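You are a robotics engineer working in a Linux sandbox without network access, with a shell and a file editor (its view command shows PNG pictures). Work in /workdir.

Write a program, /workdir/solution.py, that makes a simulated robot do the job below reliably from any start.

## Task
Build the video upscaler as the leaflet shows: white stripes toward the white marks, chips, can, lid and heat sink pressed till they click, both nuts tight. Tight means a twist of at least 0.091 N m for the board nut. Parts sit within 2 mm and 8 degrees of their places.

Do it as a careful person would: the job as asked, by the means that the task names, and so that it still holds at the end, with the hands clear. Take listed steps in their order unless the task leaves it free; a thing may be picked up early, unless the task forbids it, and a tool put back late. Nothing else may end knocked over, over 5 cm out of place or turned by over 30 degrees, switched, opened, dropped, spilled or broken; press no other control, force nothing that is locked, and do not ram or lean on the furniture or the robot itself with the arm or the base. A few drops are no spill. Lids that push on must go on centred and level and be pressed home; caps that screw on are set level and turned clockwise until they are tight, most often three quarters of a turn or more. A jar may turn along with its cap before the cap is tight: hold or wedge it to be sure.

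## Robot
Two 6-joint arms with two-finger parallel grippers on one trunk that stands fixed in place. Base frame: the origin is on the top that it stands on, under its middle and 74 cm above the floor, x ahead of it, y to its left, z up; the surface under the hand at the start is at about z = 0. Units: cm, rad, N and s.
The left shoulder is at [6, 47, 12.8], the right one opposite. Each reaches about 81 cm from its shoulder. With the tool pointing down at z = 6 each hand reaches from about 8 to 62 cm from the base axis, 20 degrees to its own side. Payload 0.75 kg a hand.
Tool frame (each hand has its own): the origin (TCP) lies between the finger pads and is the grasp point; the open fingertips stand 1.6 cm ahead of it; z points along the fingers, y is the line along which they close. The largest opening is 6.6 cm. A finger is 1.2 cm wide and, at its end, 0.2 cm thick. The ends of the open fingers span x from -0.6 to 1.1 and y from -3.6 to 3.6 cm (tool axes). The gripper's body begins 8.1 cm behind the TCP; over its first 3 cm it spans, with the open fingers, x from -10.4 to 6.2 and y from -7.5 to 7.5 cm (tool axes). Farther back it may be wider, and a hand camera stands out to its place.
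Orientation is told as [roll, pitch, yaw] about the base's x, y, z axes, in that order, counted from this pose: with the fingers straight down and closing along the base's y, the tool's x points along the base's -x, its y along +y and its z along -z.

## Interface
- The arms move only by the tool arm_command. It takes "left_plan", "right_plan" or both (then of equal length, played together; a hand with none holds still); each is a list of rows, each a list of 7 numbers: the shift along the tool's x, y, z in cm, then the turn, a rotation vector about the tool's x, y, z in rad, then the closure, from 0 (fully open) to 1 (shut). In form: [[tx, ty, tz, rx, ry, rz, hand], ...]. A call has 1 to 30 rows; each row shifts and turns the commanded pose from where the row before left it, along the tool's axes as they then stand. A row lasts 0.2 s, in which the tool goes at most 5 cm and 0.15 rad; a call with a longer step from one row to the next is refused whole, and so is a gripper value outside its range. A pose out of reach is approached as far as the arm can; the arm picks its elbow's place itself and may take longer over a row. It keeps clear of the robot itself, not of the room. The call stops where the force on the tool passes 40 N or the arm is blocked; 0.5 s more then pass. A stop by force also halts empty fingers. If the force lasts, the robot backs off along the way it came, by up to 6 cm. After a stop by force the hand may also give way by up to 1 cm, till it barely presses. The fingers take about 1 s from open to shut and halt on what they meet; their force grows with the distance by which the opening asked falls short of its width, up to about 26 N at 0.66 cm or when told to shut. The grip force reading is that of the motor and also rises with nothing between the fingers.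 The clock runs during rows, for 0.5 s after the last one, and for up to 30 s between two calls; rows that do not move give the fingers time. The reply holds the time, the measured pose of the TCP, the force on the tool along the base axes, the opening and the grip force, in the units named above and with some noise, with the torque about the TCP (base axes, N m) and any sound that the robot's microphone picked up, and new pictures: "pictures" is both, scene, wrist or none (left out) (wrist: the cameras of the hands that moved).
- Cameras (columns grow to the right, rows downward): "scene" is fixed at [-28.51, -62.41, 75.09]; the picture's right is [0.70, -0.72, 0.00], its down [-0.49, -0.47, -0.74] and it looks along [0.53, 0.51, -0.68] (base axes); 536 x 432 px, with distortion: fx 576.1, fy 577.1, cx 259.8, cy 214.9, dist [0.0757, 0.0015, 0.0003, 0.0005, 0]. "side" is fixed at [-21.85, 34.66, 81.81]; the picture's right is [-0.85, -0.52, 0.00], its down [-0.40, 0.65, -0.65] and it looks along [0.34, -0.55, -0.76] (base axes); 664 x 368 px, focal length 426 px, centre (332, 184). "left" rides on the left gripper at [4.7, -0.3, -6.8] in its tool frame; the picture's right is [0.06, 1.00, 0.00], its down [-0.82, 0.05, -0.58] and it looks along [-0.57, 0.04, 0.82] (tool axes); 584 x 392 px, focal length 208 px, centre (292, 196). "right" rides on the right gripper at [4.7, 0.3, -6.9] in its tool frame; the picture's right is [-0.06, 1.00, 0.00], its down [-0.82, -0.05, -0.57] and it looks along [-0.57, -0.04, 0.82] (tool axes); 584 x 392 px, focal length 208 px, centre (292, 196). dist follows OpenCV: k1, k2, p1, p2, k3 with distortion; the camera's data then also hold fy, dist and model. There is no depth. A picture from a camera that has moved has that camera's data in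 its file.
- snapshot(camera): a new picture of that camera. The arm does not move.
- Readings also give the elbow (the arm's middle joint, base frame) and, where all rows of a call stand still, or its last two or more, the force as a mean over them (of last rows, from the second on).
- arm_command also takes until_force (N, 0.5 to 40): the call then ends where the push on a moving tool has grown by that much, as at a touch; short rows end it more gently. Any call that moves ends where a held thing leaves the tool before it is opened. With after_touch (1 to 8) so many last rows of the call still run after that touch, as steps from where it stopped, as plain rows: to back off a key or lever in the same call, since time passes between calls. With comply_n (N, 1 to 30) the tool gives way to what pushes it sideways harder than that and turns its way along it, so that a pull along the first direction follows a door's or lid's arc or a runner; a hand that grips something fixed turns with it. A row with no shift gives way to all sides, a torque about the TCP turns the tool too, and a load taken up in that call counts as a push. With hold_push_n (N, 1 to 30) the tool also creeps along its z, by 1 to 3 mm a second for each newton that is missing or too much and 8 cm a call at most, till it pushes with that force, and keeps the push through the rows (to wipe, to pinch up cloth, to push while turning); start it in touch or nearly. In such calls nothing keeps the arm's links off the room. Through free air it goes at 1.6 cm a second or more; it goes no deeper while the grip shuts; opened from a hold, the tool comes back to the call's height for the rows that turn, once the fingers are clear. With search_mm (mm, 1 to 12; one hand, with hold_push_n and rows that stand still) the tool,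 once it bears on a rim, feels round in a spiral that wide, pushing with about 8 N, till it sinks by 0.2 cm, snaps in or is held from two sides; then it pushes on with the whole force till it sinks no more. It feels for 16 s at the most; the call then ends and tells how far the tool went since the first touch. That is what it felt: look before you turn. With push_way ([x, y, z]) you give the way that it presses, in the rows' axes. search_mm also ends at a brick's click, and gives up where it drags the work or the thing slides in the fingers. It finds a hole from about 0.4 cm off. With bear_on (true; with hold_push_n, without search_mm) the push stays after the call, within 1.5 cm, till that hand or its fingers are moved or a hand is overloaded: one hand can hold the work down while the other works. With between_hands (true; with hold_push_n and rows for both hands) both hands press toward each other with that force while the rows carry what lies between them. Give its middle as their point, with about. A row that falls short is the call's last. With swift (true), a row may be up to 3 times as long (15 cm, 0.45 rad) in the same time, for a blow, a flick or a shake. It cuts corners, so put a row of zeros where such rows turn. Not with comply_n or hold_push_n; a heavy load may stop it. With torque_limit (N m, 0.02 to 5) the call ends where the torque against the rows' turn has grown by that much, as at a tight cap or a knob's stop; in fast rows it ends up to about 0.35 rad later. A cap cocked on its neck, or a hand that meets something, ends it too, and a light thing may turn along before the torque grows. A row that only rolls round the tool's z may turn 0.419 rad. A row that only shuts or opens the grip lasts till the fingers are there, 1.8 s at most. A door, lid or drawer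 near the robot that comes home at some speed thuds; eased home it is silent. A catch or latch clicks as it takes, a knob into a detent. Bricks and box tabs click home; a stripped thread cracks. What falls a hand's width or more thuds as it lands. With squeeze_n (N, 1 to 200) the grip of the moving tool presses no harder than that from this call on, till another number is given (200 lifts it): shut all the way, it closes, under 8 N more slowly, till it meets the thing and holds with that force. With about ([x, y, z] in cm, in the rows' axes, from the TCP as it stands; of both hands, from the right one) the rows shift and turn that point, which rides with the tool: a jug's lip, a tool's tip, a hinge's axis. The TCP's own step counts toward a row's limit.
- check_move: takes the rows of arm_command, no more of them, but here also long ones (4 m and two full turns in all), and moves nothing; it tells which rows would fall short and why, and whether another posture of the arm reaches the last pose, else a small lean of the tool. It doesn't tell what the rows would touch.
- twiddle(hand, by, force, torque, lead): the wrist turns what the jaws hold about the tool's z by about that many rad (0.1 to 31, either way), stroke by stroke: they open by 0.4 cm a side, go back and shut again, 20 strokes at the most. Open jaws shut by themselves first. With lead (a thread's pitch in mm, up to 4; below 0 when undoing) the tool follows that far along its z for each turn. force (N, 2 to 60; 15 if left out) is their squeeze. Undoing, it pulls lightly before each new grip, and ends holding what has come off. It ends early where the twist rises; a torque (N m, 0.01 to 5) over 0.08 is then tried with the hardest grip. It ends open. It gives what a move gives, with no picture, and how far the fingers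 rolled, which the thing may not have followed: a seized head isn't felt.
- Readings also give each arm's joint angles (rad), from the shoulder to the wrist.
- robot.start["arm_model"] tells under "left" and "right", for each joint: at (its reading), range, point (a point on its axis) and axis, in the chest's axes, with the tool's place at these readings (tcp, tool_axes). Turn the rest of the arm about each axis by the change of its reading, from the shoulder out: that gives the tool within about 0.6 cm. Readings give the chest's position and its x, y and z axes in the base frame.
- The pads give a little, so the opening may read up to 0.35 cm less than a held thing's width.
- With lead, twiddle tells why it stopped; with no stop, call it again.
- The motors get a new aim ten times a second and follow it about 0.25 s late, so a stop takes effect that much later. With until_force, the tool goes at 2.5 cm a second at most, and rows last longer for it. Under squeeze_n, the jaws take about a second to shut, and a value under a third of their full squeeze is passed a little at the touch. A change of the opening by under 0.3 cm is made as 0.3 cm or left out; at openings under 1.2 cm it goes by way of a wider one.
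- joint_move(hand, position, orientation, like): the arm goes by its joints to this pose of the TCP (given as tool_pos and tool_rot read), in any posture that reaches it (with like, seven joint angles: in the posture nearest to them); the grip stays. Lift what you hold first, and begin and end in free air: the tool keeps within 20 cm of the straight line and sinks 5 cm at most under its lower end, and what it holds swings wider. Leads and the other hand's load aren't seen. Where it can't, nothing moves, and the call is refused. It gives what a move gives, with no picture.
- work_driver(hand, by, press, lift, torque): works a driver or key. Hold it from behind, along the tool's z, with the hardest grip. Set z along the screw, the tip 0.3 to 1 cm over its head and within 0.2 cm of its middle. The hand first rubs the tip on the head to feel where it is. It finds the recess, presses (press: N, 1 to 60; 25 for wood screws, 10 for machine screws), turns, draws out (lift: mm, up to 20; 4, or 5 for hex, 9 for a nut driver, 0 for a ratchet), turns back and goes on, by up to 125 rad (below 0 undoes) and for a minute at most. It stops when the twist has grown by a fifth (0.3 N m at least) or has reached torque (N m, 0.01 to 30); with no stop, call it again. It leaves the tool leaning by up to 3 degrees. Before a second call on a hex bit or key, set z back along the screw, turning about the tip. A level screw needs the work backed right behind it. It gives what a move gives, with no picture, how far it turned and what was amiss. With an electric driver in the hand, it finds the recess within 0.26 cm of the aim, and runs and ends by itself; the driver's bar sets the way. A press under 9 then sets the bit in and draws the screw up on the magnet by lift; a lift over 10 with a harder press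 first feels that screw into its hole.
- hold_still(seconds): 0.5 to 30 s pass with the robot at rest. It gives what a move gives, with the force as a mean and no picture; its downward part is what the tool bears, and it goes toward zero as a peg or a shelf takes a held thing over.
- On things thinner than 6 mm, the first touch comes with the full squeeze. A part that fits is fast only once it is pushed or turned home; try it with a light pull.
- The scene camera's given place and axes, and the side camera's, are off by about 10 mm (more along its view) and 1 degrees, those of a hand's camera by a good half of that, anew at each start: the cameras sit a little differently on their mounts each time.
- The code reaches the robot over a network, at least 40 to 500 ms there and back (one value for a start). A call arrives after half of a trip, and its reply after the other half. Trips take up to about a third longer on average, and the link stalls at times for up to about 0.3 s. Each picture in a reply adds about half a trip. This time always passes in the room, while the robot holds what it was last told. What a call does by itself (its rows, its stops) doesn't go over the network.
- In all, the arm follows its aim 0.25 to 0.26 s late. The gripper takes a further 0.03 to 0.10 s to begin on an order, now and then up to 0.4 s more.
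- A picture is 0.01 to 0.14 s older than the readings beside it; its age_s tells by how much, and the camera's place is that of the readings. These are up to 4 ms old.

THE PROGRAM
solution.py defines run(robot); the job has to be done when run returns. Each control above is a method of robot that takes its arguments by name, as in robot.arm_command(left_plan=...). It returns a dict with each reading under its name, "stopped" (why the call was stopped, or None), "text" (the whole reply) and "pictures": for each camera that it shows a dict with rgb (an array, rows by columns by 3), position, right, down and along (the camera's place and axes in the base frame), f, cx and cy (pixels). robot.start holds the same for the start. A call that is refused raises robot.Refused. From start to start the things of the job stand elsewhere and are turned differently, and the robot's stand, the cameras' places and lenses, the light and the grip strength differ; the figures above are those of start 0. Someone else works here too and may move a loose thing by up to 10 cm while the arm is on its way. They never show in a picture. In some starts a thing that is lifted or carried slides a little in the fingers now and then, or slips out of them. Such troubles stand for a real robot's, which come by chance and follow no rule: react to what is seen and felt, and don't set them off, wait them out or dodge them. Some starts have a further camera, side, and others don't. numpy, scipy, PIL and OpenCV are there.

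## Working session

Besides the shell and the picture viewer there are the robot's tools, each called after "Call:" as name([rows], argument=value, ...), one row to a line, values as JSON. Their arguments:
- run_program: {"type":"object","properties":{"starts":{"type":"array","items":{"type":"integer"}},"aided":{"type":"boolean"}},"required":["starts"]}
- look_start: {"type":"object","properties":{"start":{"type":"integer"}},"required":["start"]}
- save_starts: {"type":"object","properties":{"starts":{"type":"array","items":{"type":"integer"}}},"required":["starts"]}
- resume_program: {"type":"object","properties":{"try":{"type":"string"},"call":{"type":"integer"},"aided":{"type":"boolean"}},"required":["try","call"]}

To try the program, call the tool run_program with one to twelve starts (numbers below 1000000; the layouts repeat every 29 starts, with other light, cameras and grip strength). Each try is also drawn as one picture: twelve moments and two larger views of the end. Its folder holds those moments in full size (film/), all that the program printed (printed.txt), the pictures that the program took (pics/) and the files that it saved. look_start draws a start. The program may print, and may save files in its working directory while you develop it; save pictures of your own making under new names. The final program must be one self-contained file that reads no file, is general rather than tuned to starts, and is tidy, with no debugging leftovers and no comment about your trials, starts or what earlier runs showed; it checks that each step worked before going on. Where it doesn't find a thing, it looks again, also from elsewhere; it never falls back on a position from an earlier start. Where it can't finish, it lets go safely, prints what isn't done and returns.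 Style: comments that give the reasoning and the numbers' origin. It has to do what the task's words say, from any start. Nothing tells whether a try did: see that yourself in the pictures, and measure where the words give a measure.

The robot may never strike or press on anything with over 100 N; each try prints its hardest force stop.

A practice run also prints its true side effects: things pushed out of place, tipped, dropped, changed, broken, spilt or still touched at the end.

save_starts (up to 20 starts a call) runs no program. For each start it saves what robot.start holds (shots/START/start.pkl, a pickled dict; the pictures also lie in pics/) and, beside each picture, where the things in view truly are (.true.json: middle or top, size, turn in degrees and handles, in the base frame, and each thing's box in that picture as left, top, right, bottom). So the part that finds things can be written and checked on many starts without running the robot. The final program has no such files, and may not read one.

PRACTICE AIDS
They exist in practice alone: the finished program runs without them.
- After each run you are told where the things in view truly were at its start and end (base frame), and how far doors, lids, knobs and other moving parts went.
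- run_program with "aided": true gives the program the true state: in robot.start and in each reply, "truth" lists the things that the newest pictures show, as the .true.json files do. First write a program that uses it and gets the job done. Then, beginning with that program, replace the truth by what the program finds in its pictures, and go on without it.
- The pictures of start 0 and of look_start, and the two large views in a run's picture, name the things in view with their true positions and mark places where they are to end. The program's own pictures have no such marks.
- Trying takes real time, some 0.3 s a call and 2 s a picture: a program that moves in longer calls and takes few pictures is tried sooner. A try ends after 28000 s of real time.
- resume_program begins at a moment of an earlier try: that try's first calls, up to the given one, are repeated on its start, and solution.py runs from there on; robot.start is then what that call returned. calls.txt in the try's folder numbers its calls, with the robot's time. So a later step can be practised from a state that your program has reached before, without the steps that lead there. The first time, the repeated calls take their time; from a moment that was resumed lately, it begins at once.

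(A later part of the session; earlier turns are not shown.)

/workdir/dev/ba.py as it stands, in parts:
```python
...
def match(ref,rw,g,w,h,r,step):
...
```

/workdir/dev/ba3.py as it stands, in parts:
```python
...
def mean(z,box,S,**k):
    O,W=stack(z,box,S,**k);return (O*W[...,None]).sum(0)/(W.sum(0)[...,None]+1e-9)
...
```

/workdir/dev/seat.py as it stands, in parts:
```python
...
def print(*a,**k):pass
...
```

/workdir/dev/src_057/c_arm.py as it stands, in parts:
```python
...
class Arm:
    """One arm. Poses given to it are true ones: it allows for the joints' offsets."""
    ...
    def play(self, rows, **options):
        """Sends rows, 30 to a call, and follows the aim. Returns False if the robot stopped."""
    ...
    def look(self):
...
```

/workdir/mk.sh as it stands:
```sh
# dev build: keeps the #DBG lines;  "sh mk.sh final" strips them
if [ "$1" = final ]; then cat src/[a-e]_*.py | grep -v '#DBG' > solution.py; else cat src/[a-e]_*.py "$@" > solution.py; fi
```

```bash
cd /workdir; cat src/c_arm.py; sed -n 1,120p src/d_parts.py
```

```text
# -------------------------------------------------------------------------------------- moving
OPENING = 6.6  # cm, the fingers wide open
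TIP = 1.6  # cm from the TCP to the fingertips
MOUNT = from_twist([4.651, 0.264, -6.868, -0.468, -0.498, 1.576])  # the camera, as drawn
# The soft joints, measured as the difference between aim and reading while they move either way
# or bear on something, with the hand 50 cm from the shoulder.
STICK = np.array([0.003, 0.017, 0.008, 0.005, 0.003, 0.002])  # rad of lead that friction takes
SAG = np.array([0.0, 0.020, 0.007, 0.0, 0.002, 0.0])  # rad by which the arm's weight bends them
STIFF = np.array([150, 300, 330, 40, 120, 40])  # N m per rad
STEP = 0.13  # cm; the motors' aims ignore changes of less than a millimetre


LOG=[];TAG=[""] #DBG
class Trouble(Exception):
    """A step did not work; it may be tried again."""


class Arm:
    """One arm. Poses given to it are true ones: it allows for the joints' offsets."""

    def __init__(self, robot, side):
        self.robot, self.side = robot, side
        self.chain = Chain(robot.start, side)
        self.offsets, self.mount = np.zeros(6), MOUNT
        self.closure = 0.0
        self.clicks = 0
        self.take(robot.start)
        self.aim = self.chain.forward(self.q)

    def take(self, reply):
        """Notes a reply's readings. The pose is told more finely than the joint angles."""
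        self.reply = reply
        coarse = np.array(reply[self.side + "_joint angles"])[Chain.JOINTS]
        fine = self.chain.solve(read_pose(reply, self.side), coarse)
        self.q = coarse if fine is None else fine
        if reply.get('heard') or reply.get('stopped'): print('   EXTRA',reply['time_s'],reply.get('heard'),reply.get('stopped')) #DBG
        self.clicks += "snap" in str(reply.get("heard"))
        self.gap = reply[self.side + "_finger_gap"]
        self.force = np.array(reply.get(self.side + "_mean force", reply[self.side + "_ft_force"]))
        # About the hand's own axis, only the last joint's friction shows in the torque.
        self.torque = -read_pose(reply, self.side)[:3, 2] @ reply[self.side + "_moment"]
        return reply

    @property
    def tool(self):
        return self.chain.forward(self.q + self.offsets)

    @property
    def camera(self):
        return self.tool @ self.mount

    def joints_for(self, target, near=None):
        q = self.chain.solve(target, (self.q if near is None else near) + self.offsets)
        if q is None or np.any(np.clip(q - self.offsets, *self.chain.limits.T) != q - self.offsets):
            raise Trouble("a pose is out of reach")
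        return q - self.offsets

    def rows(self, *aims, pace=4.5):
        """Rows that lead from the present aim through others; the robot allows 5 cm, 0.15 rad."""
        rows = []
        for start, aim in zip((self.aim, *aims), aims):
            turn = to_twist(inverse(start) @ aim)[3:]
            shift = aim[:3, 3] - start[:3, 3]
            n = int(max(np.linalg.norm(shift) / pace, np.linalg.norm(turn) / 0.14)) + 1
            axes = [(start @ pose(turn=turn * k / n))[:3, :3] for k in range(n)]
            rows += [[*(a.T @ shift / n), *(turn / n), self.closure] for a in axes]
        return rows

    def play(self, rows, **options):
        """Sends rows, 30 to a call, and follows the aim. Returns False if the robot stopped."""
        for k in range(0, len(rows), 30):
            plan = [[float(v) for v in row] for row in rows[k:k + 30]]
            self.take(self.robot.arm_command(**{self.side + "_plan": plan}, **options))
            if self.reply["stopped"]:
                self.aim = self.chain.forward(self.q)
                return False
            for row in plan:
                self.aim = self.aim @ from_twist(row)
        return True

    def rest(self, rows=1):
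        return [[0, 0, 0, 0, 0, 0, self.closure]] * rows

    def aim_at(self, q, way):
        """The aim that brings the joints to q against weight and friction, moving this way."""
        reach = np.linalg.norm(self.chain.forward(q)[:2, 3] - self.chain.points[0, :2])
        grow = np.array([1, reach / 50, 1, 1, 1, 1])  # the shoulder's load grows with the reach
        return self.chain.forward(q + grow * (np.clip(way / 0.002, -1, 1) * STICK - SAG))

    def travel(self, *targets, pace=3.0, slack=2.5):
        """Goes along straight lines. Returns whether it has got within `slack` cm of the end."""
        q, aims = self.q, []
        for start, target in zip((self.tool, *targets), targets):
            twist = gap_between(target, start)
            n = int(max(np.linalg.norm(twist[:3]) / pace, np.linalg.norm(twist[3:]) / 0.1)) + 1
            for k in range(1, n + 1):
                before, q = q, self.joints_for(moved(start, twist * k / n), q)
                if not aims:
                    aims.append(self.aim_at(before, q - before))
                aims.append(self.aim_at(q, q - before))
        if not self.play(self.rows(*aims)):
            return False
        miss = gap_between(targets[-1], self.tool)
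        if np.linalg.norm(miss[:3])>.8: print('  SHORT',targets[-1][:3,3],miss) #DBG
        # A turn counts as the shift that it would give to a usual move of 22 cm.
        if max(np.linalg.norm(miss[:3]), 22 * np.linalg.norm(miss[3:])) < slack:
            return True
        self.reset_aim()  # the robot has cut rows short, so later ones would go astray
        return False

    def reset_aim(self):
        """Names the aim outright, in free air. Rows only shift it, so it is unknown at first
        and after a stop."""
        self.aim = self.aim_at(self.q, np.zeros(6))
        turn = Rotation.from_matrix(self.aim[:3, :3] @ DOWN[:3, :3]).as_euler("xyz")
        before=self.tool #DBG
        self.take(self.robot.joint_move(hand=self.side, position=self.aim[:3, 3].tolist(),
                                        orientation=turn.tolist(),
                                        like=np.insert(self.q, 2, 0).tolist()))
        print('  reset',gap_between(self.tool,before),self.reply['stopped']) #DBG

    def nudge(self, twist):
        """Moves the aim slowly by a twist along the base axes."""
        return self.play(self.rows(moved(self.aim, twist), pace=0.5))

    def push(self, newtons):
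        """Bears down that much harder, straight down: each joint is bent by its share."""
        jac = self.chain.jacobian(self.q)
        bend = -jac[2] / 100 * newtons / STIFF
        return self.play(self.rows(moved(self.aim, jac @ bend), pace=0.3) + self.rest(2))

    def descend(self, goal, end, touch):
        """Steps down over a pose to the height `end` above it, or till something bears the hand.

        Joints that keep moving one way follow far more finely than joints that hunt, so the hand
        is steered while it sinks. A halt only counts below the height `touch`. Returns the height.
        """
        outward = np.r_[goal[:2, 3] - self.chain.points[0, :2], 0]
        outward /= np.linalg.norm(outward)
        lag, forces = 0.0, []
        s='' #DBG
        for step in range(60):
            error = gap_between(goal, self.tool)
            height = -error[2]
            s+=' (%d %d %d|%.0f)'%(round(100*np.cross(outward,error[:3])[2]),round(-100*outward@error[:3]),round(100*height),self.force[2]) #DBG
            if np.linalg.norm(error[:2]) > 1.5:
                raise Trouble("the hand is held off its way")
            forces.append(self.force[2])
            # In free air friction reads as up to 6 N, and holds the hand back by up to 0.4 cm.
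            borne = self.force[2] - min(np.median(forces[:5]), 6)
            if height < end + 0.05 or lag > 0.9 or (lag > 0.4 and borne > 4) or borne > 12:
                break
            # The arm gives way outward as it sticks and slips, so that error is met more gently.
            error[:3] = 0.9 * error[:3] - 0.4 * outward * (outward @ error[:3])
            error[2] = -STEP
            error[3:] *= 0.8 if step < 4 else 0.0  # the turn is settled while still well above
            if not self.nudge(error):
                break
            sunk = height - (self.tool[2, 3] - goal[2, 3])
            lag = max(0.0, lag + STEP - sunk) if height < touch else 0.0
        print('  down',step,s,np.round(gap_between(goal,self.tool)[3:]*1000)) #DBG
        return self.tool[2, 3] - goal[2, 3]

    def rise(self, by, pace=0.5):
        return self.travel(shifted(self.tool, (0, 0, by)), pace=pace)

    def roll(self, angle, step, **options):
        """Turns the hand clockwise about its own axis."""
        n = int(np.ceil(abs(angle) / step))
        return self.play([[0, 0, 0, 0, 0, angle / n, self.closure]] * n, **options)

    def twist(self):
        """The torque that holds the hand back from turning clockwise; the mean of six readings."""
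        readings = []
        for _ in range(6):
            self.play(self.rest(1))
            readings.append(self.torque)
        return np.mean(readings)

    def grip(self, gap):
        """Sets the opening; 0 shuts the fingers with their full force."""
        self.closure = float(np.clip(1 - gap / OPENING, 0, 1))
        self.play(self.rest(1))

    def ease(self):
        """Takes the arm's weight off the work, so that the hand stays put when it opens."""
        self.play(self.rest(3))
        if self.force[2] > 6:
            self.push(4 - self.force[2])

    def let_go(self, gap, rise):
        self.ease()
        self.grip(min(gap, OPENING))
        self.rise(rise)

    def look(self):
        self.play(self.rest(1), pictures="wrist")
        picture = self.reply["pictures"][self.side]
        LENS[:] = picture["f"], picture["cx"] - 0.5, picture["cy"] - 0.5  # as OpenCV counts pixels
        rgb = picture["rgb"]
        LOG.append(dict(tag=TAG[0], rgb=rgb, q=self.q, cam=self.camera, tool=self.tool, gap=self.gap, truth=self.reply.get("truth"), t=self.reply["time_s"], mount=self.mount)) #DBG
        return View(rgb, self.camera, behind_fingers(self, rgb.shape))


def hand_at(x, y, z, yaw, lean=0.0):
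    """The tool with its fingertips' middle at a point, leaning away from its camera's side."""
    return level(x, y, z, yaw) @ DOWN @ pose(turn=(0, -lean, 0)) @ pose((0, 0, -TIP))


def calibrate(arm, views, board):
    """Fits the joints' offsets, the camera's mount and the board's place to pads seen.

    Each view is (joint readings, pads, their pixels). Returns the board and the rms miss in px.
    """
    def unpack(x):
        return x[:6], MOUNT @ from_twist(x[6:12]), level(x[12], x[13], BOARD_TOP, x[14])

    def misses(x):
        offsets, mount, place = unpack(x)
        out = [project(inverse(arm.chain.forward(q + offsets) @ mount) @ place, PAD_POINTS[pads])
               - pixels for q, pads, pixels in views]
        return np.r_[np.concatenate(out).ravel(), x[:12] / spread]

    # The hand is off by 2 to 6 degrees and the camera by some millimetres. The first joint is
    # held, since its offset would only turn the whole scene.
    spread = np.array([0.003] + [0.05] * 5 + [1.0] * 3 + [0.05] * 3)
    x = np.r_[arm.offsets, to_twist(inverse(MOUNT) @ arm.mount), board[:2, 3], yaw_of(board)]
    fit = least_squares(misses, x, x_scale="jac")
    arm.offsets, arm.mount, board = unpack(fit.x)
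    return board, np.sqrt(np.mean(fit.fun[:-12] ** 2))


def finger_edges(gap):
    """The outline of both fingertips in the tool's frame, measured in the hand's pictures."""
    sides = []
    for s in (-1, 1):
        y = s * (gap / 2 + 0.02)
        sides += [edge((-0.19, y, TIP), (-0.39, y, -2.0), (-1, 0, 0), trim=0.3),
                  edge((-0.19, y, TIP), (0.87, y, TIP), (0, -s, 1), 0.05, 0.15),
                  edge((0.87, y + s * 0.05, TIP), (1.38, y + s * 1.24, -1.0), (1, 0, 0), trim=0.3)]
    return np.concatenate(sides)


def behind_fingers(arm, shape, margin=2):
    """The pixels that the fingers cover: their tips' outline, drawn on to the picture's rim."""
    mask = np.zeros(shape[:2], np.uint8)
    for s in (-1, 1):
        y = s * arm.gap / 2
        far, near, out, back = project(inverse(arm.mount), [
            (-0.19, y, TIP), (0.87, y, TIP), (1.38, y + s * 1.24, -1.0), (-0.39, y, -2.0)])
        bend = near + 1.5 * (out - near)
        corners = [far, near, bend, bend + (s * 300, -10), bend + (s * 300, 300),
                   far + 6 * (back - far)]
        cv2.fillPoly(mask, [np.round(corners).astype(np.int32)], 1)
    return cv2.dilate(mask, np.ones((2 * margin + 1,) * 2, np.uint8))


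def square_fingers(arm, pictures):
    """Finds the last joint's offset, which only shows in how the fingers lie in the picture.

    The fingers are grey and the bench and board are not, so they stand out in the mean colour
    strength of some pictures. Returns the share of their outline that was found.
    """
    colour = np.mean([np.ptp(rgb, axis=2) for rgb in pictures], axis=0).astype(np.float32)
    edges, hand = finger_edges(arm.gap), np.eye(4)
    for reach in (14, 8, 4, 2):
        pixels, normals, fall = find_edges(-colour, inverse(arm.mount) @ hand, edges, reach)
        good = fall > 2
        hand, miss = fit_pose(arm.mount, hand, np.eye(4), [0.1, 0.1, 0.1, 0.001, 0.001, 0.1],
                              edges[good, 0], pixels[good], normals[good], reach / 4)
    roll = yaw_of(hand)
    arm.offsets[5] += roll
    arm.mount = level(0, 0, 0, -roll) @ arm.mount
    print('fingers',to_twist(hand)) #DBG
    return np.sum(np.abs(miss) < 1) / len(edges)


# --------------------------------------------------------------------------------------- parts
# A part's frame has its origin at the middle of its top, x away from the stripe, z up.


def prism(corners, top=0.0, foot=None):
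    """The corners of a convex body, or with no foot of a flat patch."""
    return np.array([(x, y, z) for z in {top, top if foot is None else foot} for x, y in corners])


def slab(half_x, half_y):
    return box(-half_x, half_x, -half_y, half_y)


def grey(rgb):
    return rgb.astype(np.float32).mean(axis=2, keepdims=True)


def colour(rgb):
    return rgb.astype(np.float32)


def specks(rgb):
    """Keeps only dark spots under 9 px, on an even grey of 130; a sheen then does not count."""
    shade = grey(rgb)
    soft = cv2.GaussianBlur(shade, (0, 0), 0.7)
    around = cv2.morphologyEx(soft, cv2.MORPH_CLOSE, np.ones((9, 9)))
    return 130 * (shade + 20) / (around[..., None] + 20)


@dataclass
class Kind:
    """A kind of part. Lengths and shades are measured in close pictures of it, and the width
    is the opening that the fingers read on it."""
    name: str
    width: float  # where the jaws take it
    length: float  # along the jaws
    tall: float  # from its foot to its top
    stand: float  # the foam under it in the tray
    depth: float  # how far below its top the fingertips go
    symmetry: int  # how often it looks the same in a full turn; 0 if it is round
    regions: list  # each is some convex bodies of one shade, the later covering the earlier
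    shades: list  # of the ground and the regions: one row for each way that light may fall
    patch: np.ndarray  # the body whose picture is searched for
    core: np.ndarray  # the body whose picture is fitted; it leaves out rims that may glint
    least: float  # the likeness from close by that other things stay under
    mark: float = 0  # the last region's least contrast (below 0: darker), about half the usual
    grounds: tuple = ()  # the shades of the ground where it does not lie in the tray
    channel: object = grey
    leeway: float = 0.35  # how far past `depth` the fingertips may go and still clear the seat

    def is_marked(self, contrast):
        return contrast * self.mark >= self.mark ** 2


def chip(name, half, text):
    """A black chip of some half length: its sides, its top, lines of text and the stripe."""
    top, patch = slab(half, 0.69), prism(slab(half + 0.2, 0.89), 0, -0.35)
    stripe = box(0.135 - half, 0.5 - half, -0.62, 0.62)
    regions = [[prism(top, 0, -0.35)], [prism(top)], [prism(box(*line)) for line in text],
               [prism(stripe)]]
    return Kind(name, width=1.55, length=2 * half, tall=0.65, stand=0.5, depth=0.42, symmetry=1,
                regions=regions, shades=[(130, 70, 40, 80, 210)], patch=patch, core=patch,
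                least=0.7, mark=80, grounds=(65,), leeway=0.16)


LONG_CHIP = chip("long scaler chip", 2.575,
                 [(-1.45, 1.85, 0.08, 0.44), (-0.85, 1.25, -0.44, -0.08)])
FRAME_CHIP = chip("frame store chip", 1.575,
                  [(-0.85, 1.25, 0.06, 0.33), (-0.6, 1.0, -0.33, -0.06)])
# The can: its metal, which may mirror anything, the stripe, the label and the lettering.
CAN = Kind("clock can", width=1.27, length=2.0, tall=0.8, stand=0.5, depth=0.45, symmetry=1,
           regions=[[prism(slab(1.0, 0.6))], [prism(box(-0.93, -0.55, -0.48, 0.48))],
                    [prism(box(-0.47, 0.83, -0.26, 0.26))],
                    [prism(box(-0.38, -0.05, -0.11, 0.11)), prism(box(0.07, 0.74, -0.12, 0.12))]],
           shades=[(125, metal, 205, 185, 110) for metal in (110, 150, 210)],
           patch=prism(slab(1.2, 0.8)), core=prism(slab(0.8, 0.45)),
           least=0.55, mark=-25, grounds=(75,))
# The lid is as grey as the tray, and shiny, so it is known by its six holes.
LID = Kind("shield lid", width=3.0, length=3.6, tall=0.8, stand=0.0, depth=0.5, symmetry=2,
           regions=[[prism(ring(x, y, 0.1, 8)) for x in (-1, 0, 1) for y in (-0.6, 0.6)]],
           shades=[(130, 40)], patch=prism(slab(1.45, 1.1)), core=prism(slab(1.45, 1.1)),
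           least=0.55, mark=-15, channel=specks)
# The heat sink is a black block: its sides and its top.
SINK = Kind("heat sink", width=1.3, length=2.4, tall=2.2, stand=0.0, depth=1.0, symmetry=2,
            regions=[[prism(slab(1.18, 0.67), 0, -2.2)], [prism(slab(1.18, 0.67))]],
            shades=[(130, 35, 35)], patch=prism(slab(1.4, 0.9)),
            core=prism(slab(1.4, 0.9), 0.1, -2.3), least=0.75, grounds=(75,))
# The output board is known, and taken, by its jack block with a red, a white and a yellow square.
OUTPUT = Kind("output board", width=4.1, length=1.5, tall=1.5, stand=0.0, depth=0.9, symmetry=1,
              regions=[[prism(box(-0.55, 0.55, y - 0.45, y + 0.45))] for y in (1.38, 0, -1.38)],
              shades=[((40, 40, 40), (190, 35, 35), (200, 200, 200), (190, 150, 25))],
              patch=prism(slab(0.75, 2.0)), core=prism(slab(0.75, 2.0)), least=0.7, channel=colour)
# A brass nut: its side, its top, which may shine, and the bore.
NUT = Kind("board nut", width=1.5, length=1.5, tall=1.2, stand=0.0, depth=0.8, symmetry=0,
           regions=[[prism(ring(0, 0, 0.75, 24), 0, -1.2)], [prism(ring(0, 0, 0.74, 24))],
                    [prism(ring(0, 0, 0.26, 12))]],
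           shades=[((140, 140, 140), (160, 120, 40), np.multiply((120, 90, 25), shine),
                    (70, 55, 20)) for shine in (1, 1.9)],
           patch=prism(ring(0, 0, 0.95, 16)), core=prism(ring(0, 0, 0.52, 16)),
           least=0.68, mark=-16, grounds=((50, 115, 80), (30, 50, 125)), channel=colour)


@dataclass
class View:
    rgb: np.ndarray
    camera: np.ndarray
    hidden: np.ndarray  # the pixels that the fingers cover


def top_view(view, grid, channel=colour):
    """A picture's values at a grid of points, and which of these points it shows."""
    pixels = project(inverse(view.camera), grid)
    seen = inside(view.rgb, pixels) & (sample(view.hidden, pixels) == 0)
    return np.maximum(sample(channel(view.rgb), pixels), 0), seen


def bare_bench(views, grid):
    """Which points of a grid show the bench's green mat in some view."""
    bare = False
    for view in views:
```

```bash
cd /workdir; cat runs/057_start323/pics/668_right.json; echo; ls runs/057_start323/pics/*_right.png | wc -l; sed -n 590,655p runs/057_start323/calls.txt | tr '\n' ';' | sed 's/arm_command//g'
```

```text
{"position": [18.49, -11.68, 13.18], "right": [-0.9852, 0.1704, -0.0185], "down": [0.1296, 0.8112, 0.5703], "along": [0.1122, 0.5594, -0.8213], "f": 207.8, "cx": 292.0, "cy": 196.0, "age_s": 0.04}
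152
590 874.8 s ;591 875.9 s ;592 877.1 s ;593 878.2 s ;594 879.3 s ;595 880.4 s ;596 881.5 s ;597 882.5 s ;598 883.6 s ;599 884.7 s ;600 885.9 s ;601 887.0 s ;602 888.1 s ;603 889.2 s ;604 890.2 s ;605 891.7 s ;606 892.7 s ;607 894.6 s ;608 898.6 s ;609 899.7 s ;610 902.0 s ;611 903.1 s ;612 904.4 s ;613 905.5 s ;614 906.6 s ;615 907.6 s ;616 908.7 s ;617 909.8 s ;618 910.9 s ;619 912.0 s ;620 913.1 s ;621 914.1 s ;622 915.3 s ;623 916.3 s ;624 917.4 s ;625 918.4 s ;626 920.0 s ;627 922.1 s ;628 923.2 s ;629 925.5 s ;630 926.6 s ;631 927.9 s ;632 929.0 s ;633 930.0 s ;634 931.1 s ;635 932.2 s ;636 933.2 s ;637 934.4 s ;638 935.5 s ;639 936.6 s ;640 937.9 s ;641 939.0 s ;642 940.1 s ;643 941.7 s ;644 943.9 s ;645 944.9 s ;646 947.2 s ;647 948.3 s ;648 949.5 s ;649 950.8 s ;650 951.9 s ;651 953.1 s ;652 954.1 s ;653 955.3 s ;654 956.4 s ;655 957.5 s ;
```

```bash
cd /workdir; cat > dev/res323a.py <<'E'

# ---- dev
def run(robot):
    np.set_printoptions(precision=3,suppress=True,linewidth=200)
    arm=Arm(robot,'right');arm.closure=1.0
    def truth():
        arm.look();print('TRUTH',arm.reply['time_s'],arm.reply['right_tool_pos'],arm.reply['right_tool_rot'],arm.force,arm.gap);
        for u in arm.reply.get('truth',[]):
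            if u['name'][:4] in('boar','upsc','outp'): print('   ',{k:v for k,v in u.items() if k not in('box',)})
    print(robot.start['text'])
    truth()
    for k in range(4):
        arm.play([[0,0,-0.3,0,0,0,1.0]]);truth()
E
sh mk.sh dev/res323a.py
```

```text
(no output)
```

Call:
resume_program(try="057_start323", call=625, aided=true)

```text
start 323: the program ran to its end; ended at 929 s after 9 calls; force stops 0; side effects: up nut is still touched; picture: runs/058_start323/film.png
truly, at the start (base frame, cm): upscaler board middle [15.8, 0.1, 1.7], turned -96.0 degrees; output board middle [11.4, -31.4, 1.1], turned -87.0 degrees; long scaler chip middle [19.9, -19.8, 1.2], turned -87.0 degrees; frame store chip middle [15.3, -19.0, 1.2], turned -87.0 degrees; frame store chip middle [10.7, -19.2, 1.2], turned -87.0 degrees; clock can middle [6.3, -19.2, 1.3], turned -87.0 degrees; shield lid middle [7.3, -25.2, 0.8], turned -87.0 degrees; heat sink middle [12.9, -24.9, 1.5], turned -87.0 degrees; board nut middle [20.4, -26.8, 1.0], turned -87.0 degrees; board nut middle [20.7, -32.0, 1.0], turned -87.0 degrees; leaflet middle [40.9, 0.2, 13.3], turned -93.0 degrees; chip tray middle [13.6, -25.1, 0.7], turned -87.0 degrees
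truly, at the end (base frame, cm): upscaler board middle [16.0, 0.0, 1.7], turned -96.0 degrees; output board middle [15.3, -6.9, 2.9], turned -96.0 degrees; long scaler chip middle [20.5, 4.5, 1.9], turned -96.0 degrees; frame store chip middle [12.7, 6.6, 1.9], turned -96.0 degrees; frame store chip middle [16.7, 6.1, 1.9], turned -96.0 degrees; clock can middle [11.9, 0.8, 2.0], turned -97.0 degrees; shield lid middle [15.8, 0.2, 1.8], turned -96.0 degrees; heat sink middle [20.0, -1.9, 2.9], turned -96.0 degrees; board nut middle [19.6, -6.7, 3.5], turned -96.0 degrees; board nut middle [20.7, -32.0, 1.0], turned -87.0 degrees; chip tray middle [13.6, -25.1, 0.7], turned -87.0 degrees; leaflet middle [40.9, 0.2, 13.3], turned -93.0 degrees
aw': -87.0, 'tilt': 0, 'foot_top_z': [0.4, 1.6]}
TRUTH 922.0 [19.79, -6.64, 4.7] [-0.019, -0.009, 1.47] [1.86 7.82 3.62] 1.38
    {'name': 'upscaler board', 'centre': [16.0, 0.1, 1.7], 'size': [19.6, 13.6, 3.3], 'yaw': -96.0, 'tilt': 0, 'foot_top_z': [0.0, 3.3]}
    {'name': 'output board', 'centre': [15.3, -6.7, 2.9], 'size': [3.8, 10.6, 1.5], 'yaw': -96.0, 'tilt': 0, 'foot_top_z': [2.2, 3.7]}
    {'name': 'board nut', 'centre': [19.7, -6.2, 3.3], 'size': [1.5, 1.5, 1.2], 'yaw': -96.0, 'tilt': 3, 'foot_top_z': [2.7, 4.0]}
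    {'name': 'board nut', 'centre': [20.7, -32.0, 1.0], 'size': [1.5, 1.5, 1.2], 'yaw': -87.0, 'tilt': 0, 'foot_top_z': [0.4, 1.6]}
TRUTH 924.3 [19.74, -6.78, 4.76] [-0.018, 0.0, 1.469] [1.26 7.14 2.53] 1.38
    {'name': 'upscaler board', 'centre': [16.0, 0.0, 1.7], 'size': [19.6, 13.6, 3.3], 'yaw': -96.0, 'tilt': 0, 'foot_top_z': [0.0, 3.3]}
    {'name': 'output board', 'centre': [15.3, -6.8, 2.9], 'size': [3.8, 10.6, 1.5], 'yaw': -96.0, 'tilt': 0, 'foot_top_z': [2.2, 3.7]}
    {'name': 'board nut', 'centre': [19.7, -6.4, 3.4], 'size': [1.5, 1.5, 1.2], 'yaw': -96.0, 'tilt': 3, 'foot_top_z': [2.7, 4.0]}
    {'name': 'board nut', 'centre': [20.7, -32.0, 1.0], 'size': [1.5, 1.5, 1.2], 'yaw': -87.0, 'tilt': 0, 'foot_top_z': [0.4, 1.6]}
TRUTH 926.6 [19.69, -6.92, 4.82] [-0.016, 0.007, 1.469] [0.94 5.92 0.93] 1.38
    {'name': 'upscaler board', 'centre': [16.0, 0.0, 1.7], 'size': [19.6, 13.6, 3.3], 'yaw': -96.0, 'tilt': 0, 'foot_top_z': [0.0, 3.3]}
    {'name': 'output board', 'centre': [15.3, -6.8, 2.9], 'size': [3.8, 10.6, 1.5], 'yaw': -96.0, 'tilt': 0, 'foot_top_z': [2.2, 3.7]}
    {'name': 'board nut', 'centre': [19.6, -6.5, 3.4], 'size': [1.5, 1.5, 1.2], 'yaw': -96.0, 'tilt': 2, 'foot_top_z': [2.8, 4.1]}
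    {'name': 'board nut', 'centre': [20.7, -32.0, 1.0], 'size': [1.5, 1.5, 1.2], 'yaw': -87.0, 'tilt': 0, 'foot_top_z': [0.4, 1.6]}
TRUTH 929.0 [19.66, -7.06, 4.91] [-0.014, 0.014, 1.47] [ 1.02  5.57 -0.56] 1.38
    {'name': 'upscaler board', 'centre': [16.0, 0.0, 1.7], 'size': [19.6, 13.6, 3.3], 'yaw': -96.0, 'tilt': 0, 'foot_top_z': [0.0, 3.3]}
    {'name': 'output board', 'centre': [15.3, -6.9, 2.9], 'size': [3.8, 10.6, 1.5], 'yaw': -96.0, 'tilt': 0, 'foot_top_z': [2.2, 3.7]}
    {'name': 'board nut', 'centre': [19.6, -6.7, 3.5], 'size': [1.5, 1.5, 1.2], 'yaw': -96.0, 'tilt': 2, 'foot_top_z': [2.9, 4.1]}
    {'name': 'board nut', 'centre': [20.7, -32.0, 1.0], 'size': [1.5, 1.5, 1.2], 'yaw': -87.0, 'tilt': 0, 'foot_top_z': [0.4, 1.6]}
```

```bash
cd /workdir; cat runs/058_start323/printed.txt | cut -c1-220 | head -30; cat dev/land.py; cat dev/ext.py
```

```text
time_s: 918.4
left_tool_pos: [25.71, 42.3, 27.91]
left_tool_rot: [-0.016, -0.014, 0.0]
left_ft_force: [0.0, -0.1, 0.5]
left_moment: [-0.01, -0.02, 0.01]
left_finger_gap: 6.6
left_finger_force: 0.1
left_joint angles: [0.222, -0.511, 0.0, 1.88, 0.012, 1.756, 0.222]
left_elbow: [-3.18, 49.1, 41.91]
right_tool_pos: [19.8, -6.65, 4.71]
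right_tool_rot: [-0.019, -0.005, 1.47]
right_ft_force: [2.4, 8.2, 8.5]
right_moment: [-0.08, 0.02, -0.02]
right_finger_gap: 1.38
right_finger_force: 30.6
right_joint angles: [1.25, 0.356, 0.0, 1.709, -0.019, 1.07, -0.213]
right_elbow: [11.08, -31.8, 38.88]
right joints allow a turn about the tool's z of: [3.142, -2.793]
chest position: [0.01, 0.0, 12.8]
chest axes: [[1.0, 0.0, 0.0001], [0.0, 1.0, 0.0], [-0.0001, 0.0, 1.0]]
TRUTH 919.6 [19.8, -6.63, 4.69] [-0.019, -0.007, 1.47] [1.8  8.35 6.58] 1.38
    {'name': 'upscaler board', 'centre': [16.0, 0.1, 1.7], 'size': [19.6, 13.6, 3.3], 'yaw': -96.0, 'tilt': 0, 'foot_top_z': [0.0, 3.3]}
    {'name': 'output board', 'centre': [15.3, -6.7, 2.9], 'size': [3.8, 10.6, 1.5], 'yaw': -96.0, 'tilt': 0, 'foot_top_z': [2.2, 3.7]}
    {'name': 'board nut', 'centre': [19.7, -6.2, 3.3], 'size': [1.5, 1.5, 1.2], 'yaw': -96.0, 'tilt': 3, 'foot_top_z': [2.7, 3.9]}
    {'name': 'board nut', 'centre': [20.7, -32.0, 1.0], 'size': [1.5, 1.5, 1.2], 'yaw': -87.0, 'tilt': 0, 'foot_top_z': [0.4, 1.6]}
TRUTH 922.0 [19.79, -6.64, 4.7] [-0.019, -0.009, 1.47] [1.86 7.82 3.62] 1.38
    {'name': 'upscaler board', 'centre': [16.0, 0.1, 1.7], 'size': [19.6, 13.6, 3.3], 'yaw': -96.0, 'tilt': 0, 'foot_top_z': [0.0, 3.3]}
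    {'name': 'output board', 'centre': [15.3, -6.7, 2.9], 'size': [3.8, 10.6, 1.5], 'yaw': -96.0, 'tilt': 0, 'foot_top_z': [2.2, 3.7]}
    {'name': 'board nut', 'centre': [19.7, -6.2, 3.3], 'size': [1.5, 1.5, 1.2], 'yaw': -96.0, 'tilt': 3, 'foot_top_z': [2.7, 4.0]}
    {'name': 'board nut', 'centre': [20.7, -32.0, 1.0], 'size': [1.5, 1.5, 1.2], 'yaw': -87.0, 'tilt': 0, 'foot_top_z': [0.4, 1.6]}
import glob,re,numpy as np,collections
rows=[]
for f in sorted(glob.glob('runs/0[3-5]*/dbg.txt')):
    L=open(f).read().split('\n');kind=None
    for i,l in enumerate(L):
        if l.startswith('=='):kind=l.split()[1]
        if kind=='board' and l.startswith('  in hand'):
            d=[(k,x) for k,x in enumerate(L[i+1:i+4]) if x.startswith('  down')]
            if not d: continue
            st=np.array([[float(v) for v in m] for m in re.findall(r'\((-?\d+) (-?\d+) (-?\d+)\|(-?\d+)\)',d[0][1])])
            nxt=[x for x in L[i+2+d[0][0]:] if x.startswith(('Trouble','  nut h','  in hand'))][:1]
            first=[s for s in st if s[2]<75]
            rows.append((np.hypot(*st[-1][:2]),np.hypot(*first[0][:2]) if first else -1,' '.join('(%d %d %d|%d)'%tuple(s) for s in st[-6:]),nxt,f[5:17]))
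rows.sort(key=lambda r:-r[0]);print(len(rows),np.percentile([r[0] for r in rows],[50,75,90,95,100]))
for r in rows[:26]:print('%.0f %.0f'%r[:2],*r[2:])
print([ (round(r[0]),r[3],r[4]) for r in rows if r[3] and not r[3][0].startswith('  nut h')])
import sys,glob,pickle,builtins,json,re
src=''.join(open(f).read() for f in sorted(glob.glob('src/[a-e]_*.py')))
exec(src.replace("patches.append((weights.sum(), level","patches.append((weights.sum(), np.ptp(points, axis=0).max(), level"))
class A:pass
t=json.load(open('shots/276/pics/000_scene.true.json'));t=t if isinstance(t,list) else t.get('things',t)
print([(u['name'],u.get('size')) for u in t])
for f in sorted(glob.glob('runs/0[3-5]*/log.pkl')):
    if ' changes' not in open(f.replace('log.pkl','dbg.txt')).read():continue
    L,B=pickle.load(open(f,'rb'))[:2]
    j=json.load(open(glob.glob(f.replace('log.pkl','pics/*_right.json'))[0]));LENS[:]=j['f'],j['cx']-.5,j['cy']-.5
    if 'mount' not in L[0]:continue
    def view(e):
        arm=A();arm.gap=e['gap'];arm.mount=e['mount'];return View(e['rgb'],e['cam'],behind_fingers(arm,e['rgb'].shape))
    sc=[i for i in range(len(L)-5) if all(np.hypot(*(L[i+k]['tool'][:2,3]-SIGHTS[k]))<1.5 for k in range(6))]
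    for a,b in zip(sc,sc[1:]):
        if L[a]['tag']!=L[b]['tag'] or L[a]['tag'] in('frame store chip','board nut') and L[b]['t']-L[a]['t']>400:continue
        grid=bench_grid((16,-13),27,.7,.15);grid[np.all(np.abs(carry(inverse(B),grid)[...,:2])<(9.8,6.8),axis=-1),2]=2
        P=sorted(find_changes([view(e) for e in L[a:a+6]],[view(e) for e in L[b:b+6]],grid,99),key=lambda p:-p[0])[:4]
        if P:print(f[5:17],L[a]['tag'][:6],' | '.join('%.0f len %.1f (%.0f %.0f)'%(w,l,*p[:2,3]) for w,l,p in P))
```

```bash
cd /workdir; python dev/land.py | cut -c1-230; grep -h "in hand" runs/0[3-5]*/dbg.txt | sed 's/.*in hand \[\s*//; s/\].*//' | python -c "
import sys,numpy as np
v=np.array([float(x) for x in sys.stdin]);print(len(v),np.sort(v)[:25],np.sort(v)[-25:])"
```

```text
173 [ 4.47213595  6.40312424  9.77645284 11.54142232 24.0208243 ]
24 9 (-4 8 71|1) (-3 9 70|1) (-4 24 64|2) (-1 22 56|9) (-1 23 56|12) (-1 24 56|12) ['Trouble: the board nut is not in the fingers'] 055_start285
17 6 (5 4 70|1) (2 8 69|1) (2 14 66|2) (7 15 53|5) (7 15 52|9) (7 15 52|11) ['  nut height 0.03 0.129'] 034_start143
15 14 (-3 23 77|1) (-3 14 62|2) (7 11 49|6) (7 13 49|12) (7 13 49|11) (7 13 47|14) ['  nut height -0.02 0.145'] 041_start222
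14 10 (8 1 76|0) (7 -7 67|0) (9 -11 54|4) (8 -11 54|3) (8 -11 54|5) (8 -11 54|7) ['  nut height 0.0 0.148'] 035_start151
13 9 (-4 8 66|0) (-6 13 56|1) (-7 11 45|5) (-7 11 45|10) (-7 11 45|11) (-7 11 44|11) ['Trouble: the board nut is not in the fingers'] 032_start117
13 24 (1 -24 80|0) (1 -24 58|2) (8 -11 47|0) (8 -10 47|3) (8 -10 47|7) (8 -10 46|9) ['  nut height -0.01 0.131'] 033_start139
12 8 (3 -7 70|2) (0 -3 56|1) (-4 -1 45|2) (-4 5 29|2) (-4 7 28|12) (-3 12 27|15) ['  in hand [ 0.058 -0.006  0.   ] 0.88 1.37'] 033_start141
12 2 (0 2 72|1) (-3 -12 49|3) (-2 -12 49|5) (-2 -13 48|6) (-2 -13 48|9) (-2 -12 48|11) ['  nut height -0.0 0.134'] 043_start249
12 7 (-5 -1 80|1) (-5 5 74|1) (-2 13 72|4) (-5 11 51|6) (-5 11 51|12) (-5 11 50|13) ['  nut height 0.02 0.131'] 035_start149
11 12 (2 -2 81|1) (3 -12 58|4) (2 -11 58|6) (2 -11 58|8) (2 -11 58|10) (2 -11 58|13) ['  nut height -0.01 0.13'] 035_start146
11 8 (-8 -1 84|2) (3 -7 70|1) (0 -10 63|2) (0 -11 53|8) (0 -11 52|10) (-1 -11 52|13) ['  nut height -0.0 0.142'] 033_start145
11 10 (2 -10 62|0) (5 -12 47|2) (5 -12 47|8) (5 -12 47|7) (5 -12 46|9) (4 -10 43|14) ['  nut height 0.03 0.122'] 041_start220
10 9 (3 -9 71|2) (-3 -10 58|6) (-3 -10 58|7) (-3 -10 57|8) (-3 -10 57|10) (-3 -10 57|13) ['  nut height -0.01 0.125'] 033_start130
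10 6 (-1 16 73|1) (-7 15 62|2) (-6 10 48|8) (-5 10 47|11) (-5 9 48|13) (-5 9 47|14) ['  in hand [0.002] 0.95 1.39 '] 056_start285
10 11 (5 -10 77|1) (4 -10 59|5) (4 -10 59|8) (5 -10 59|11) (5 -9 59|12) (5 -9 59|14) ['  in hand [-0.006] 0.85 1.36 '] 056_start288
10 2 (1 -2 71|2) (-1 -6 62|2) (2 -10 52|12) (2 -10 52|11) (2 -10 52|13) (2 -10 52|14) ['  nut height 0.02 0.127'] 035_start147
10 10 (-7 0 77|2) (-10 -1 66|8) (-9 -1 66|10) (-10 -1 65|12) (-10 -1 65|13) (-10 -1 65|15) ['Trouble: the board nut is not in the fingers'] 032_start121
10 12 (4 -11 71|0) (2 -9 66|2) (3 -9 55|5) (3 -9 55|6) (3 -9 55|9) (4 -9 55|11) ['  nut height -0.01 0.142'] 039_start146
9 6 (-1 6 61|1) (-3 7 58|2) (-3 10 46|6) (-2 10 46|11) (-2 10 46|13) (-3 9 45|15) ['  nut height -0.02 0.137'] 041_start207
9 9 (9 2 71|1) (10 2 63|2) (2 -1 45|1) (-4 3 31|1) (-6 -8 23|11) (-6 -7 23|15) ['  in hand [ 0.005 -0.004  0.   ] 0.9 1.39'] 033_start130
9 5 (4 3 74|1) (3 8 57|2) (5 7 44|7) (5 7 44|12) (5 7 43|12) (6 7 43|14) ['  nut height -0.02 0.096'] 041_start217
9 12 (-7 -16 90|1) (-4 -11 65|2) (0 -10 57|4) (1 -10 57|7) (1 -10 57|7) (1 -9 56|11) ['  nut height -0.05 0.151'] 032_start136
9 10 (0 -8 77|1) (1 -10 47|2) (1 -10 46|6) (1 -10 46|8) (1 -9 46|10) (1 -9 46|13) ['  nut height -0.04 0.108'] 041_start206
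9 10 (0 10 69|1) (0 15 66|2) (0 9 48|4) (0 9 48|7) (0 9 48|11) (0 9 48|14) ['  nut height 0.02 0.14'] 041_start207
9 1 (0 1 72|2) (0 -6 54|2) (-1 -5 45|2) (7 2 24|2) (8 1 19|6) (8 4 19|16) ['  in hand [ 0.009 -0.004  0.   ] 0.85 1.38'] 032_start132
9 6 (-5 -3 62|2) (-3 -5 58|3) (-4 -8 40|6) (-4 -8 39|10) (-4 -8 40|12) (-4 -8 40|14) ['  in hand [0.17] 0.96 1.39 SLID'] 056_start285
[(24, ['Trouble: the board nut is not in the fingers'], '055_start285'), (13, ['Trouble: the board nut is not in the fingers'], '032_start117'), (12, ['  in hand [ 0.058 -0.006  0.   ] 0.88 1.37'], '033_start141'), (10, ['  in hanTraceback (most recent call last):
  File "<string>", line 3, in <module>
    v=np.array([float(x) for x in sys.stdin]);print(len(v),np.sort(v)[:25],np.sort(v)[-25:])
                ~~~~~^^^
ValueError: could not convert string to float: '0.002  0.006 -0.001\n'
```

```bash
cd /workdir; python - <<'E'
import glob,re,numpy as np
rows=[]
for f in sorted(glob.glob('runs/0[3-5]*/dbg.txt')):
    kind=None;L=open(f).read().split('\n');first=True
    for i,l in enumerate(L):
        if l.startswith('=='):kind=l.split()[1]
        if 'pick z' in l: first=True
        m=re.match(r'  in hand \[\s*(\S+?)\s*\] (\S+)',l)
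        if m:
            rows.append((float(m[1]),kind,first,float(m[2]),f[5:17]));first=False
print(len(rows))
rows.sort()
for r in rows[:14]+rows[-22:]:print(r)
E
python - <<'E'
import glob,re,numpy as np
# nut landings: per-step lateral jumps, by outward/tangential, in free air
D=[];allrows=[]
for f in sorted(glob.glob('/workdir/runs/0[4-5]*/dbg.txt')):
    L=open(f).read().split('\n');kind=None
    for i,l in enumerate(L):
        if l.startswith('=='):kind=l.split()[1]
        if kind=='board' and l.startswith('  in hand'):
            d=[x for x in L[i+1:i+4] if x.startswith('  down')]
            if d: allrows.append((f[14:26],np.array([[float(v) for v in m] for m in re.findall(r'\((-?\d+) (-?\d+) (-?\d+)\|(-?\d+)\)',d[0])])))
print(len(allrows))
for lo,hi in((160,250),(130,160),(110,130),(95,110),(80,95),(65,80),(0,65)):
    E=np.array([s for _,st in allrows for s in st if lo<=s[2]<hi]);print(lo,hi,len(E),'tan',E[:,0].mean().round(1),E[:,0].std().round(1),'out',E[:,1].mean().round(1),E[:,1].std().round(1),'p95',np.percentile(np.hypot(E[:,0],E[:,1]),[90,95,99]).round(0))
for n,st in allrows[:14]:print(n,' '.join('(%d %d %d|%d)'%tuple(s) for s in st))
E
```

```text
421
(-0.434, 'output', True, 0.96, '039_start157')
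(-0.389, 'output', True, 0.97, '055_start305')
(-0.367, 'heat', True, 0.82, '041_start222')
(-0.305, 'clock', True, 0.7, '039_start160')
(-0.266, 'board', True, 0.93, '055_start286')
(-0.257, 'frame', True, 0.77, '055_start286')
(-0.256, 'heat', True, 0.83, '039_start134')
(-0.25, 'shield', True, 0.79, '047_start252')
(-0.235, 'board', True, 0.89, '041_start207')
(-0.234, 'output', True, 0.97, '039_start141')
(-0.229, 'heat', True, 0.85, '055_start300')
(-0.229, 'shield', True, 0.88, '041_start222')
(-0.228, 'frame', True, 0.74, '041_start215')
(-0.215, 'long', True, 0.57, '041_start221')
(0.016, 'output', True, 0.96, '047_start256')
(0.017, 'board', True, 0.92, '041_start216')
(0.017, 'heat', True, 0.69, '055_start305')
(0.017, 'heat', True, 0.83, '056_start317')
(0.017, 'output', True, 0.96, '055_start285')
(0.018, 'heat', True, 0.68, '055_start286')
(0.018, 'long', True, 0.62, '055_start305')
(0.019, 'heat', True, 0.75, '047_start253')
(0.019, 'heat', True, 0.79, '049_start271')
(0.019, 'output', True, 0.96, '041_start217')
(0.02, 'long', True, 0.43, '055_start288')
(0.02, 'shield', False, 0.8, '039_start141')
(0.022, 'heat', True, 0.81, '055_start285')
(0.022, 'output', True, 0.95, '047_start257')
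(0.023, 'long', True, 0.59, '056_start317')
(0.024, 'heat', True, 0.76, '047_start252')
(0.024, 'heat', True, 0.81, '039_start130')
(0.027, 'heat', True, 0.74, '055_start289')
(0.031, 'heat', True, 0.85, '041_start206')
(0.033, 'heat', True, 0.73, '047_start257')
(0.042, 'long', True, 0.6, '056_start317')
(0.17, 'board', False, 0.96, '056_start285')
61
160 250 95 tan 2.6 10.9 out -7.3 10.8 p95 [29. 32. 38.]
130 160 168 tan 0.4 7.2 out -2.8 9.2 p95 [16. 22. 38.]
110 130 134 tan -1.0 4.8 out -1.4 7.0 p95 [13. 15. 22.]
95 110 82 tan -0.6 4.5 out -2.1 6.3 p95 [12. 13. 16.]
80 95 77 tan -0.8 5.4 out -0.0 6.3 p95 [12. 13. 24.]
65 80 84 tan -0.6 3.6 out 1.8 6.0 p95 [10. 11. 22.]
0 65 278 tan 0.1 2.9 out -0.4 6.1 p95 [10. 13. 22.]
041_start206 (19 -27 163|0) (18 -10 160|1) (-8 -8 158|2) (-7 -4 151|0) (-7 -4 142|1) (-8 9 138|1) (-8 14 127|2) (-7 13 116|1) (-4 3 98|2) (-1 -10 82|1) (0 -8 77|1) (1 -10 47|2) (1 -10 46|6) (1 -10 46|8) (1 -9 46|10) (1 -9 46|13)
041_start206 (8 -7 169|1) (8 -3 146|0) (-1 0 145|1) (-6 13 140|2) (-10 5 126|1) (-8 -2 115|1) (-8 -3 110|2) (3 -4 101|1) (1 0 90|2) (1 0 78|2) (1 3 67|1) (-2 1 49|5) (-2 1 49|9) (-2 2 49|12) (-2 2 48|14)
041_start207 (0 -39 157|1) (0 -34 155|0) (1 -21 138|1) (0 -23 114|1) (6 -3 111|1) (2 4 102|1) (5 8 95|0) (3 18 89|2) (-1 22 78|1) (-1 6 61|1) (-3 7 58|2) (-3 10 46|6) (-2 10 46|11) (-2 10 46|13) (-3 9 45|15)
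041_start207 (5 -29 171|1) (7 -10 165|2) (6 -6 164|1) (-6 -10 152|0) (-6 -14 122|0) (-6 -13 122|1) (-8 -8 102|1) (-4 -4 78|0) (-4 1 75|1) (0 10 69|1) (0 15 66|2) (0 9 48|4) (0 9 48|7) (0 9 48|11) (0 9 48|14)
041_start215 (-1 -20 195|1) (-3 -10 194|2) (-6 -7 181|1) (-4 -6 166|1) (2 -5 159|1) (4 5 138|2) (3 7 133|2) (2 -4 120|2) (3 0 111|2) (3 7 94|2) (3 -1 78|2) (1 0 73|1) (0 -3 45|4) (0 -3 44|8) (-1 -2 44|11) (-1 -2 44|13) (0 -3 44|17)
041_start215 (-4 -12 187|1) (-9 -9 163|1) (-5 -9 137|0) (-1 -8 133|2) (-1 -4 132|2) (1 8 128|1) (1 10 124|2) (2 -3 102|1) (2 1 93|2) (3 -1 83|1) (3 3 72|2) (-1 -2 49|4) (-1 -2 49|10) (-1 -2 48|12) (-1 -2 48|14)
041_start216 (20 1 157|1) (9 0 143|0) (-3 -5 133|0) (-2 6 128|2) (-4 1 117|1) (-3 -5 104|1) (-2 -6 102|1) (-3 -1 101|2) (-5 3 94|2) (-5 -1 81|2) (-2 4 66|1) (-2 2 55|6) (-3 1 55|9) (-3 1 55|9) (-3 2 55|13)
041_start216 (-4 -2 175|1) (-6 -2 162|2) (1 3 160|2) (0 -8 125|0) (3 -13 125|0) (2 -13 125|2) (3 -12 111|1) (2 -6 98|1) (2 -7 76|2) (2 -4 59|3) (2 -3 59|6) (2 -2 59|8) (0 -1 59|12) (0 -1 58|13)
041_start217 (5 -7 190|1) (0 -1 169|1) (1 -7 142|1) (1 -2 140|2) (4 -2 133|1) (-14 -4 125|1) (-14 -5 105|2) (-12 -2 90|2) (4 4 81|1) (4 3 74|1) (3 8 57|2) (5 7 44|7) (5 7 44|12) (5 7 43|12) (6 7 43|14)
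041_start217 (0 -29 168|1) (-1 -13 168|1) (-2 -10 154|2) (5 -1 146|1) (9 5 133|1) (2 11 127|2) (3 12 115|1) (4 7 101|2) (-5 -8 78|2) (-8 -8 71|3) (-6 -7 58|1) (-4 -7 46|6) (-5 -6 46|10) (-5 -6 46|12) (-5 -6 45|14)
041_start218 (-5 -14 166|1) (-4 -11 164|2) (-6 -4 160|1) (-2 7 154|2) (5 4 147|2) (4 8 140|2) (5 1 115|1) (6 -3 107|1) (4 -4 99|2) (6 -1 83|2) (-7 0 70|1) (-7 4 65|3) (-2 6 46|6) (-2 6 45|10) (-2 6 45|12) (-2 6 44|15)
041_start218 (5 -4 158|1) (5 -9 147|1) (5 -10 140|2) (-4 -1 138|1) (-5 4 136|2) (-4 7 132|2) (-4 2 119|1) (-3 -5 104|2) (-3 -4 100|2) (4 -2 81|1) (4 -3 67|2) (4 -4 51|6) (4 -3 50|10) (4 -3 50|11) (4 -3 50|14)
041_start219 (-15 -25 196|1) (-14 -11 194|1) (4 -8 181|2) (3 -9 164|1) (3 10 162|1) (3 15 148|2) (4 0 121|2) (4 -8 110|2) (3 -6 102|2) (4 -3 93|2) (3 -5 80|2) (3 0 63|2) (3 0 51|7) (3 0 51|10) (3 0 51|12) (2 -1 51|14)
041_start219 (-14 -9 162|1) (-14 1 159|1) (4 1 151|2) (5 -1 149|2) (6 -11 126|0) (6 -7 122|1) (5 4 119|1) (4 6 112|3) (-2 2 105|2) (-4 7 88|2) (-4 1 78|1) (-2 6 61|2) (-2 1 49|8) (-1 0 49|12) (-1 0 49|13) (-1 0 49|15)
```

Call:
save_starts(starts=[323])

```text
shots/323: start.pkl, pics/000_scene.true.json, pics/000_right.true.json, pics/000_left.true.json, pics/000_side.true.json
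```

```bash
cd /workdir; cp dev/final_057.py solution.py; sed -n 60,100p dev/rp.py; ls runs/057_start323/pics/*_right.png | sed 's/.*\///' | sort -n | head -14 | tr '\n' ' '
```

```text
            print('   free',to_twist(inverse(P)@fit_part(kind,v,P,[.3,.3,.3,0,.2,.003])[0]),fit_part.ex)
        for n in feels:
            v=s.view(n,kind.width+SPARE);B,k=s.board(v);g=B@step.seat@level(0,0,.14)
            l,P=recognise(on_any_ground(kind),v,g,1.0);print(n,k,'seat',l,to_twist(inverse(g)@P))
            print('   free',to_twist(inverse(g)@fit_part(kind,v,P,[.3,.3,.3,0.1,.2,.1])[0]),fit_part.ex)
if __name__=='__main__':
    r=Rep('050_start276',276);r.survey();r.board(r.view(61,6.6))
    r.chip(STEPS[1],(156,158,173),level(12.2,-15.7,1.55,np.radians(-94)),[177],[197])
    r.chip(STEPS[2],(237,239,255),level(7.6,-15.4,1.55,np.radians(-94)),[259,273],[302])
    print('=========')
    r=Rep('048_start264',264);r.survey();r.board(r.view(64,6.6))
    t=json.load(open('shots/264/pics/000_scene.true.json'));t=t if isinstance(t,list) else t.get('things',t)
    fs=[u for u in t if u['name'].startswith('frame')];print([(u['centre'],u['yaw']) for u in fs])
    for ns,h,f in (((163,165,181),[185],[206]),((246,248,265),[269,285,309,336,364,393],[]),((456,458,473),[477],[494])):
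        r.view(ns[1],3);tip=r.arm.tool@pose((0,0,TIP))
        r.chip(STEPS[1 if ns[0]<200 else 2],ns,level(*tip[:2,3],1.55,np.radians(fs[0]['yaw'])),h,f)
000_right.png 008_right.png 011_right.png 014_right.png 017_right.png 019_right.png 022_right.png 025_right.png 027_right.png 030_right.png 033_right.png 035_right.png 038_right.png 040_right.png 
```

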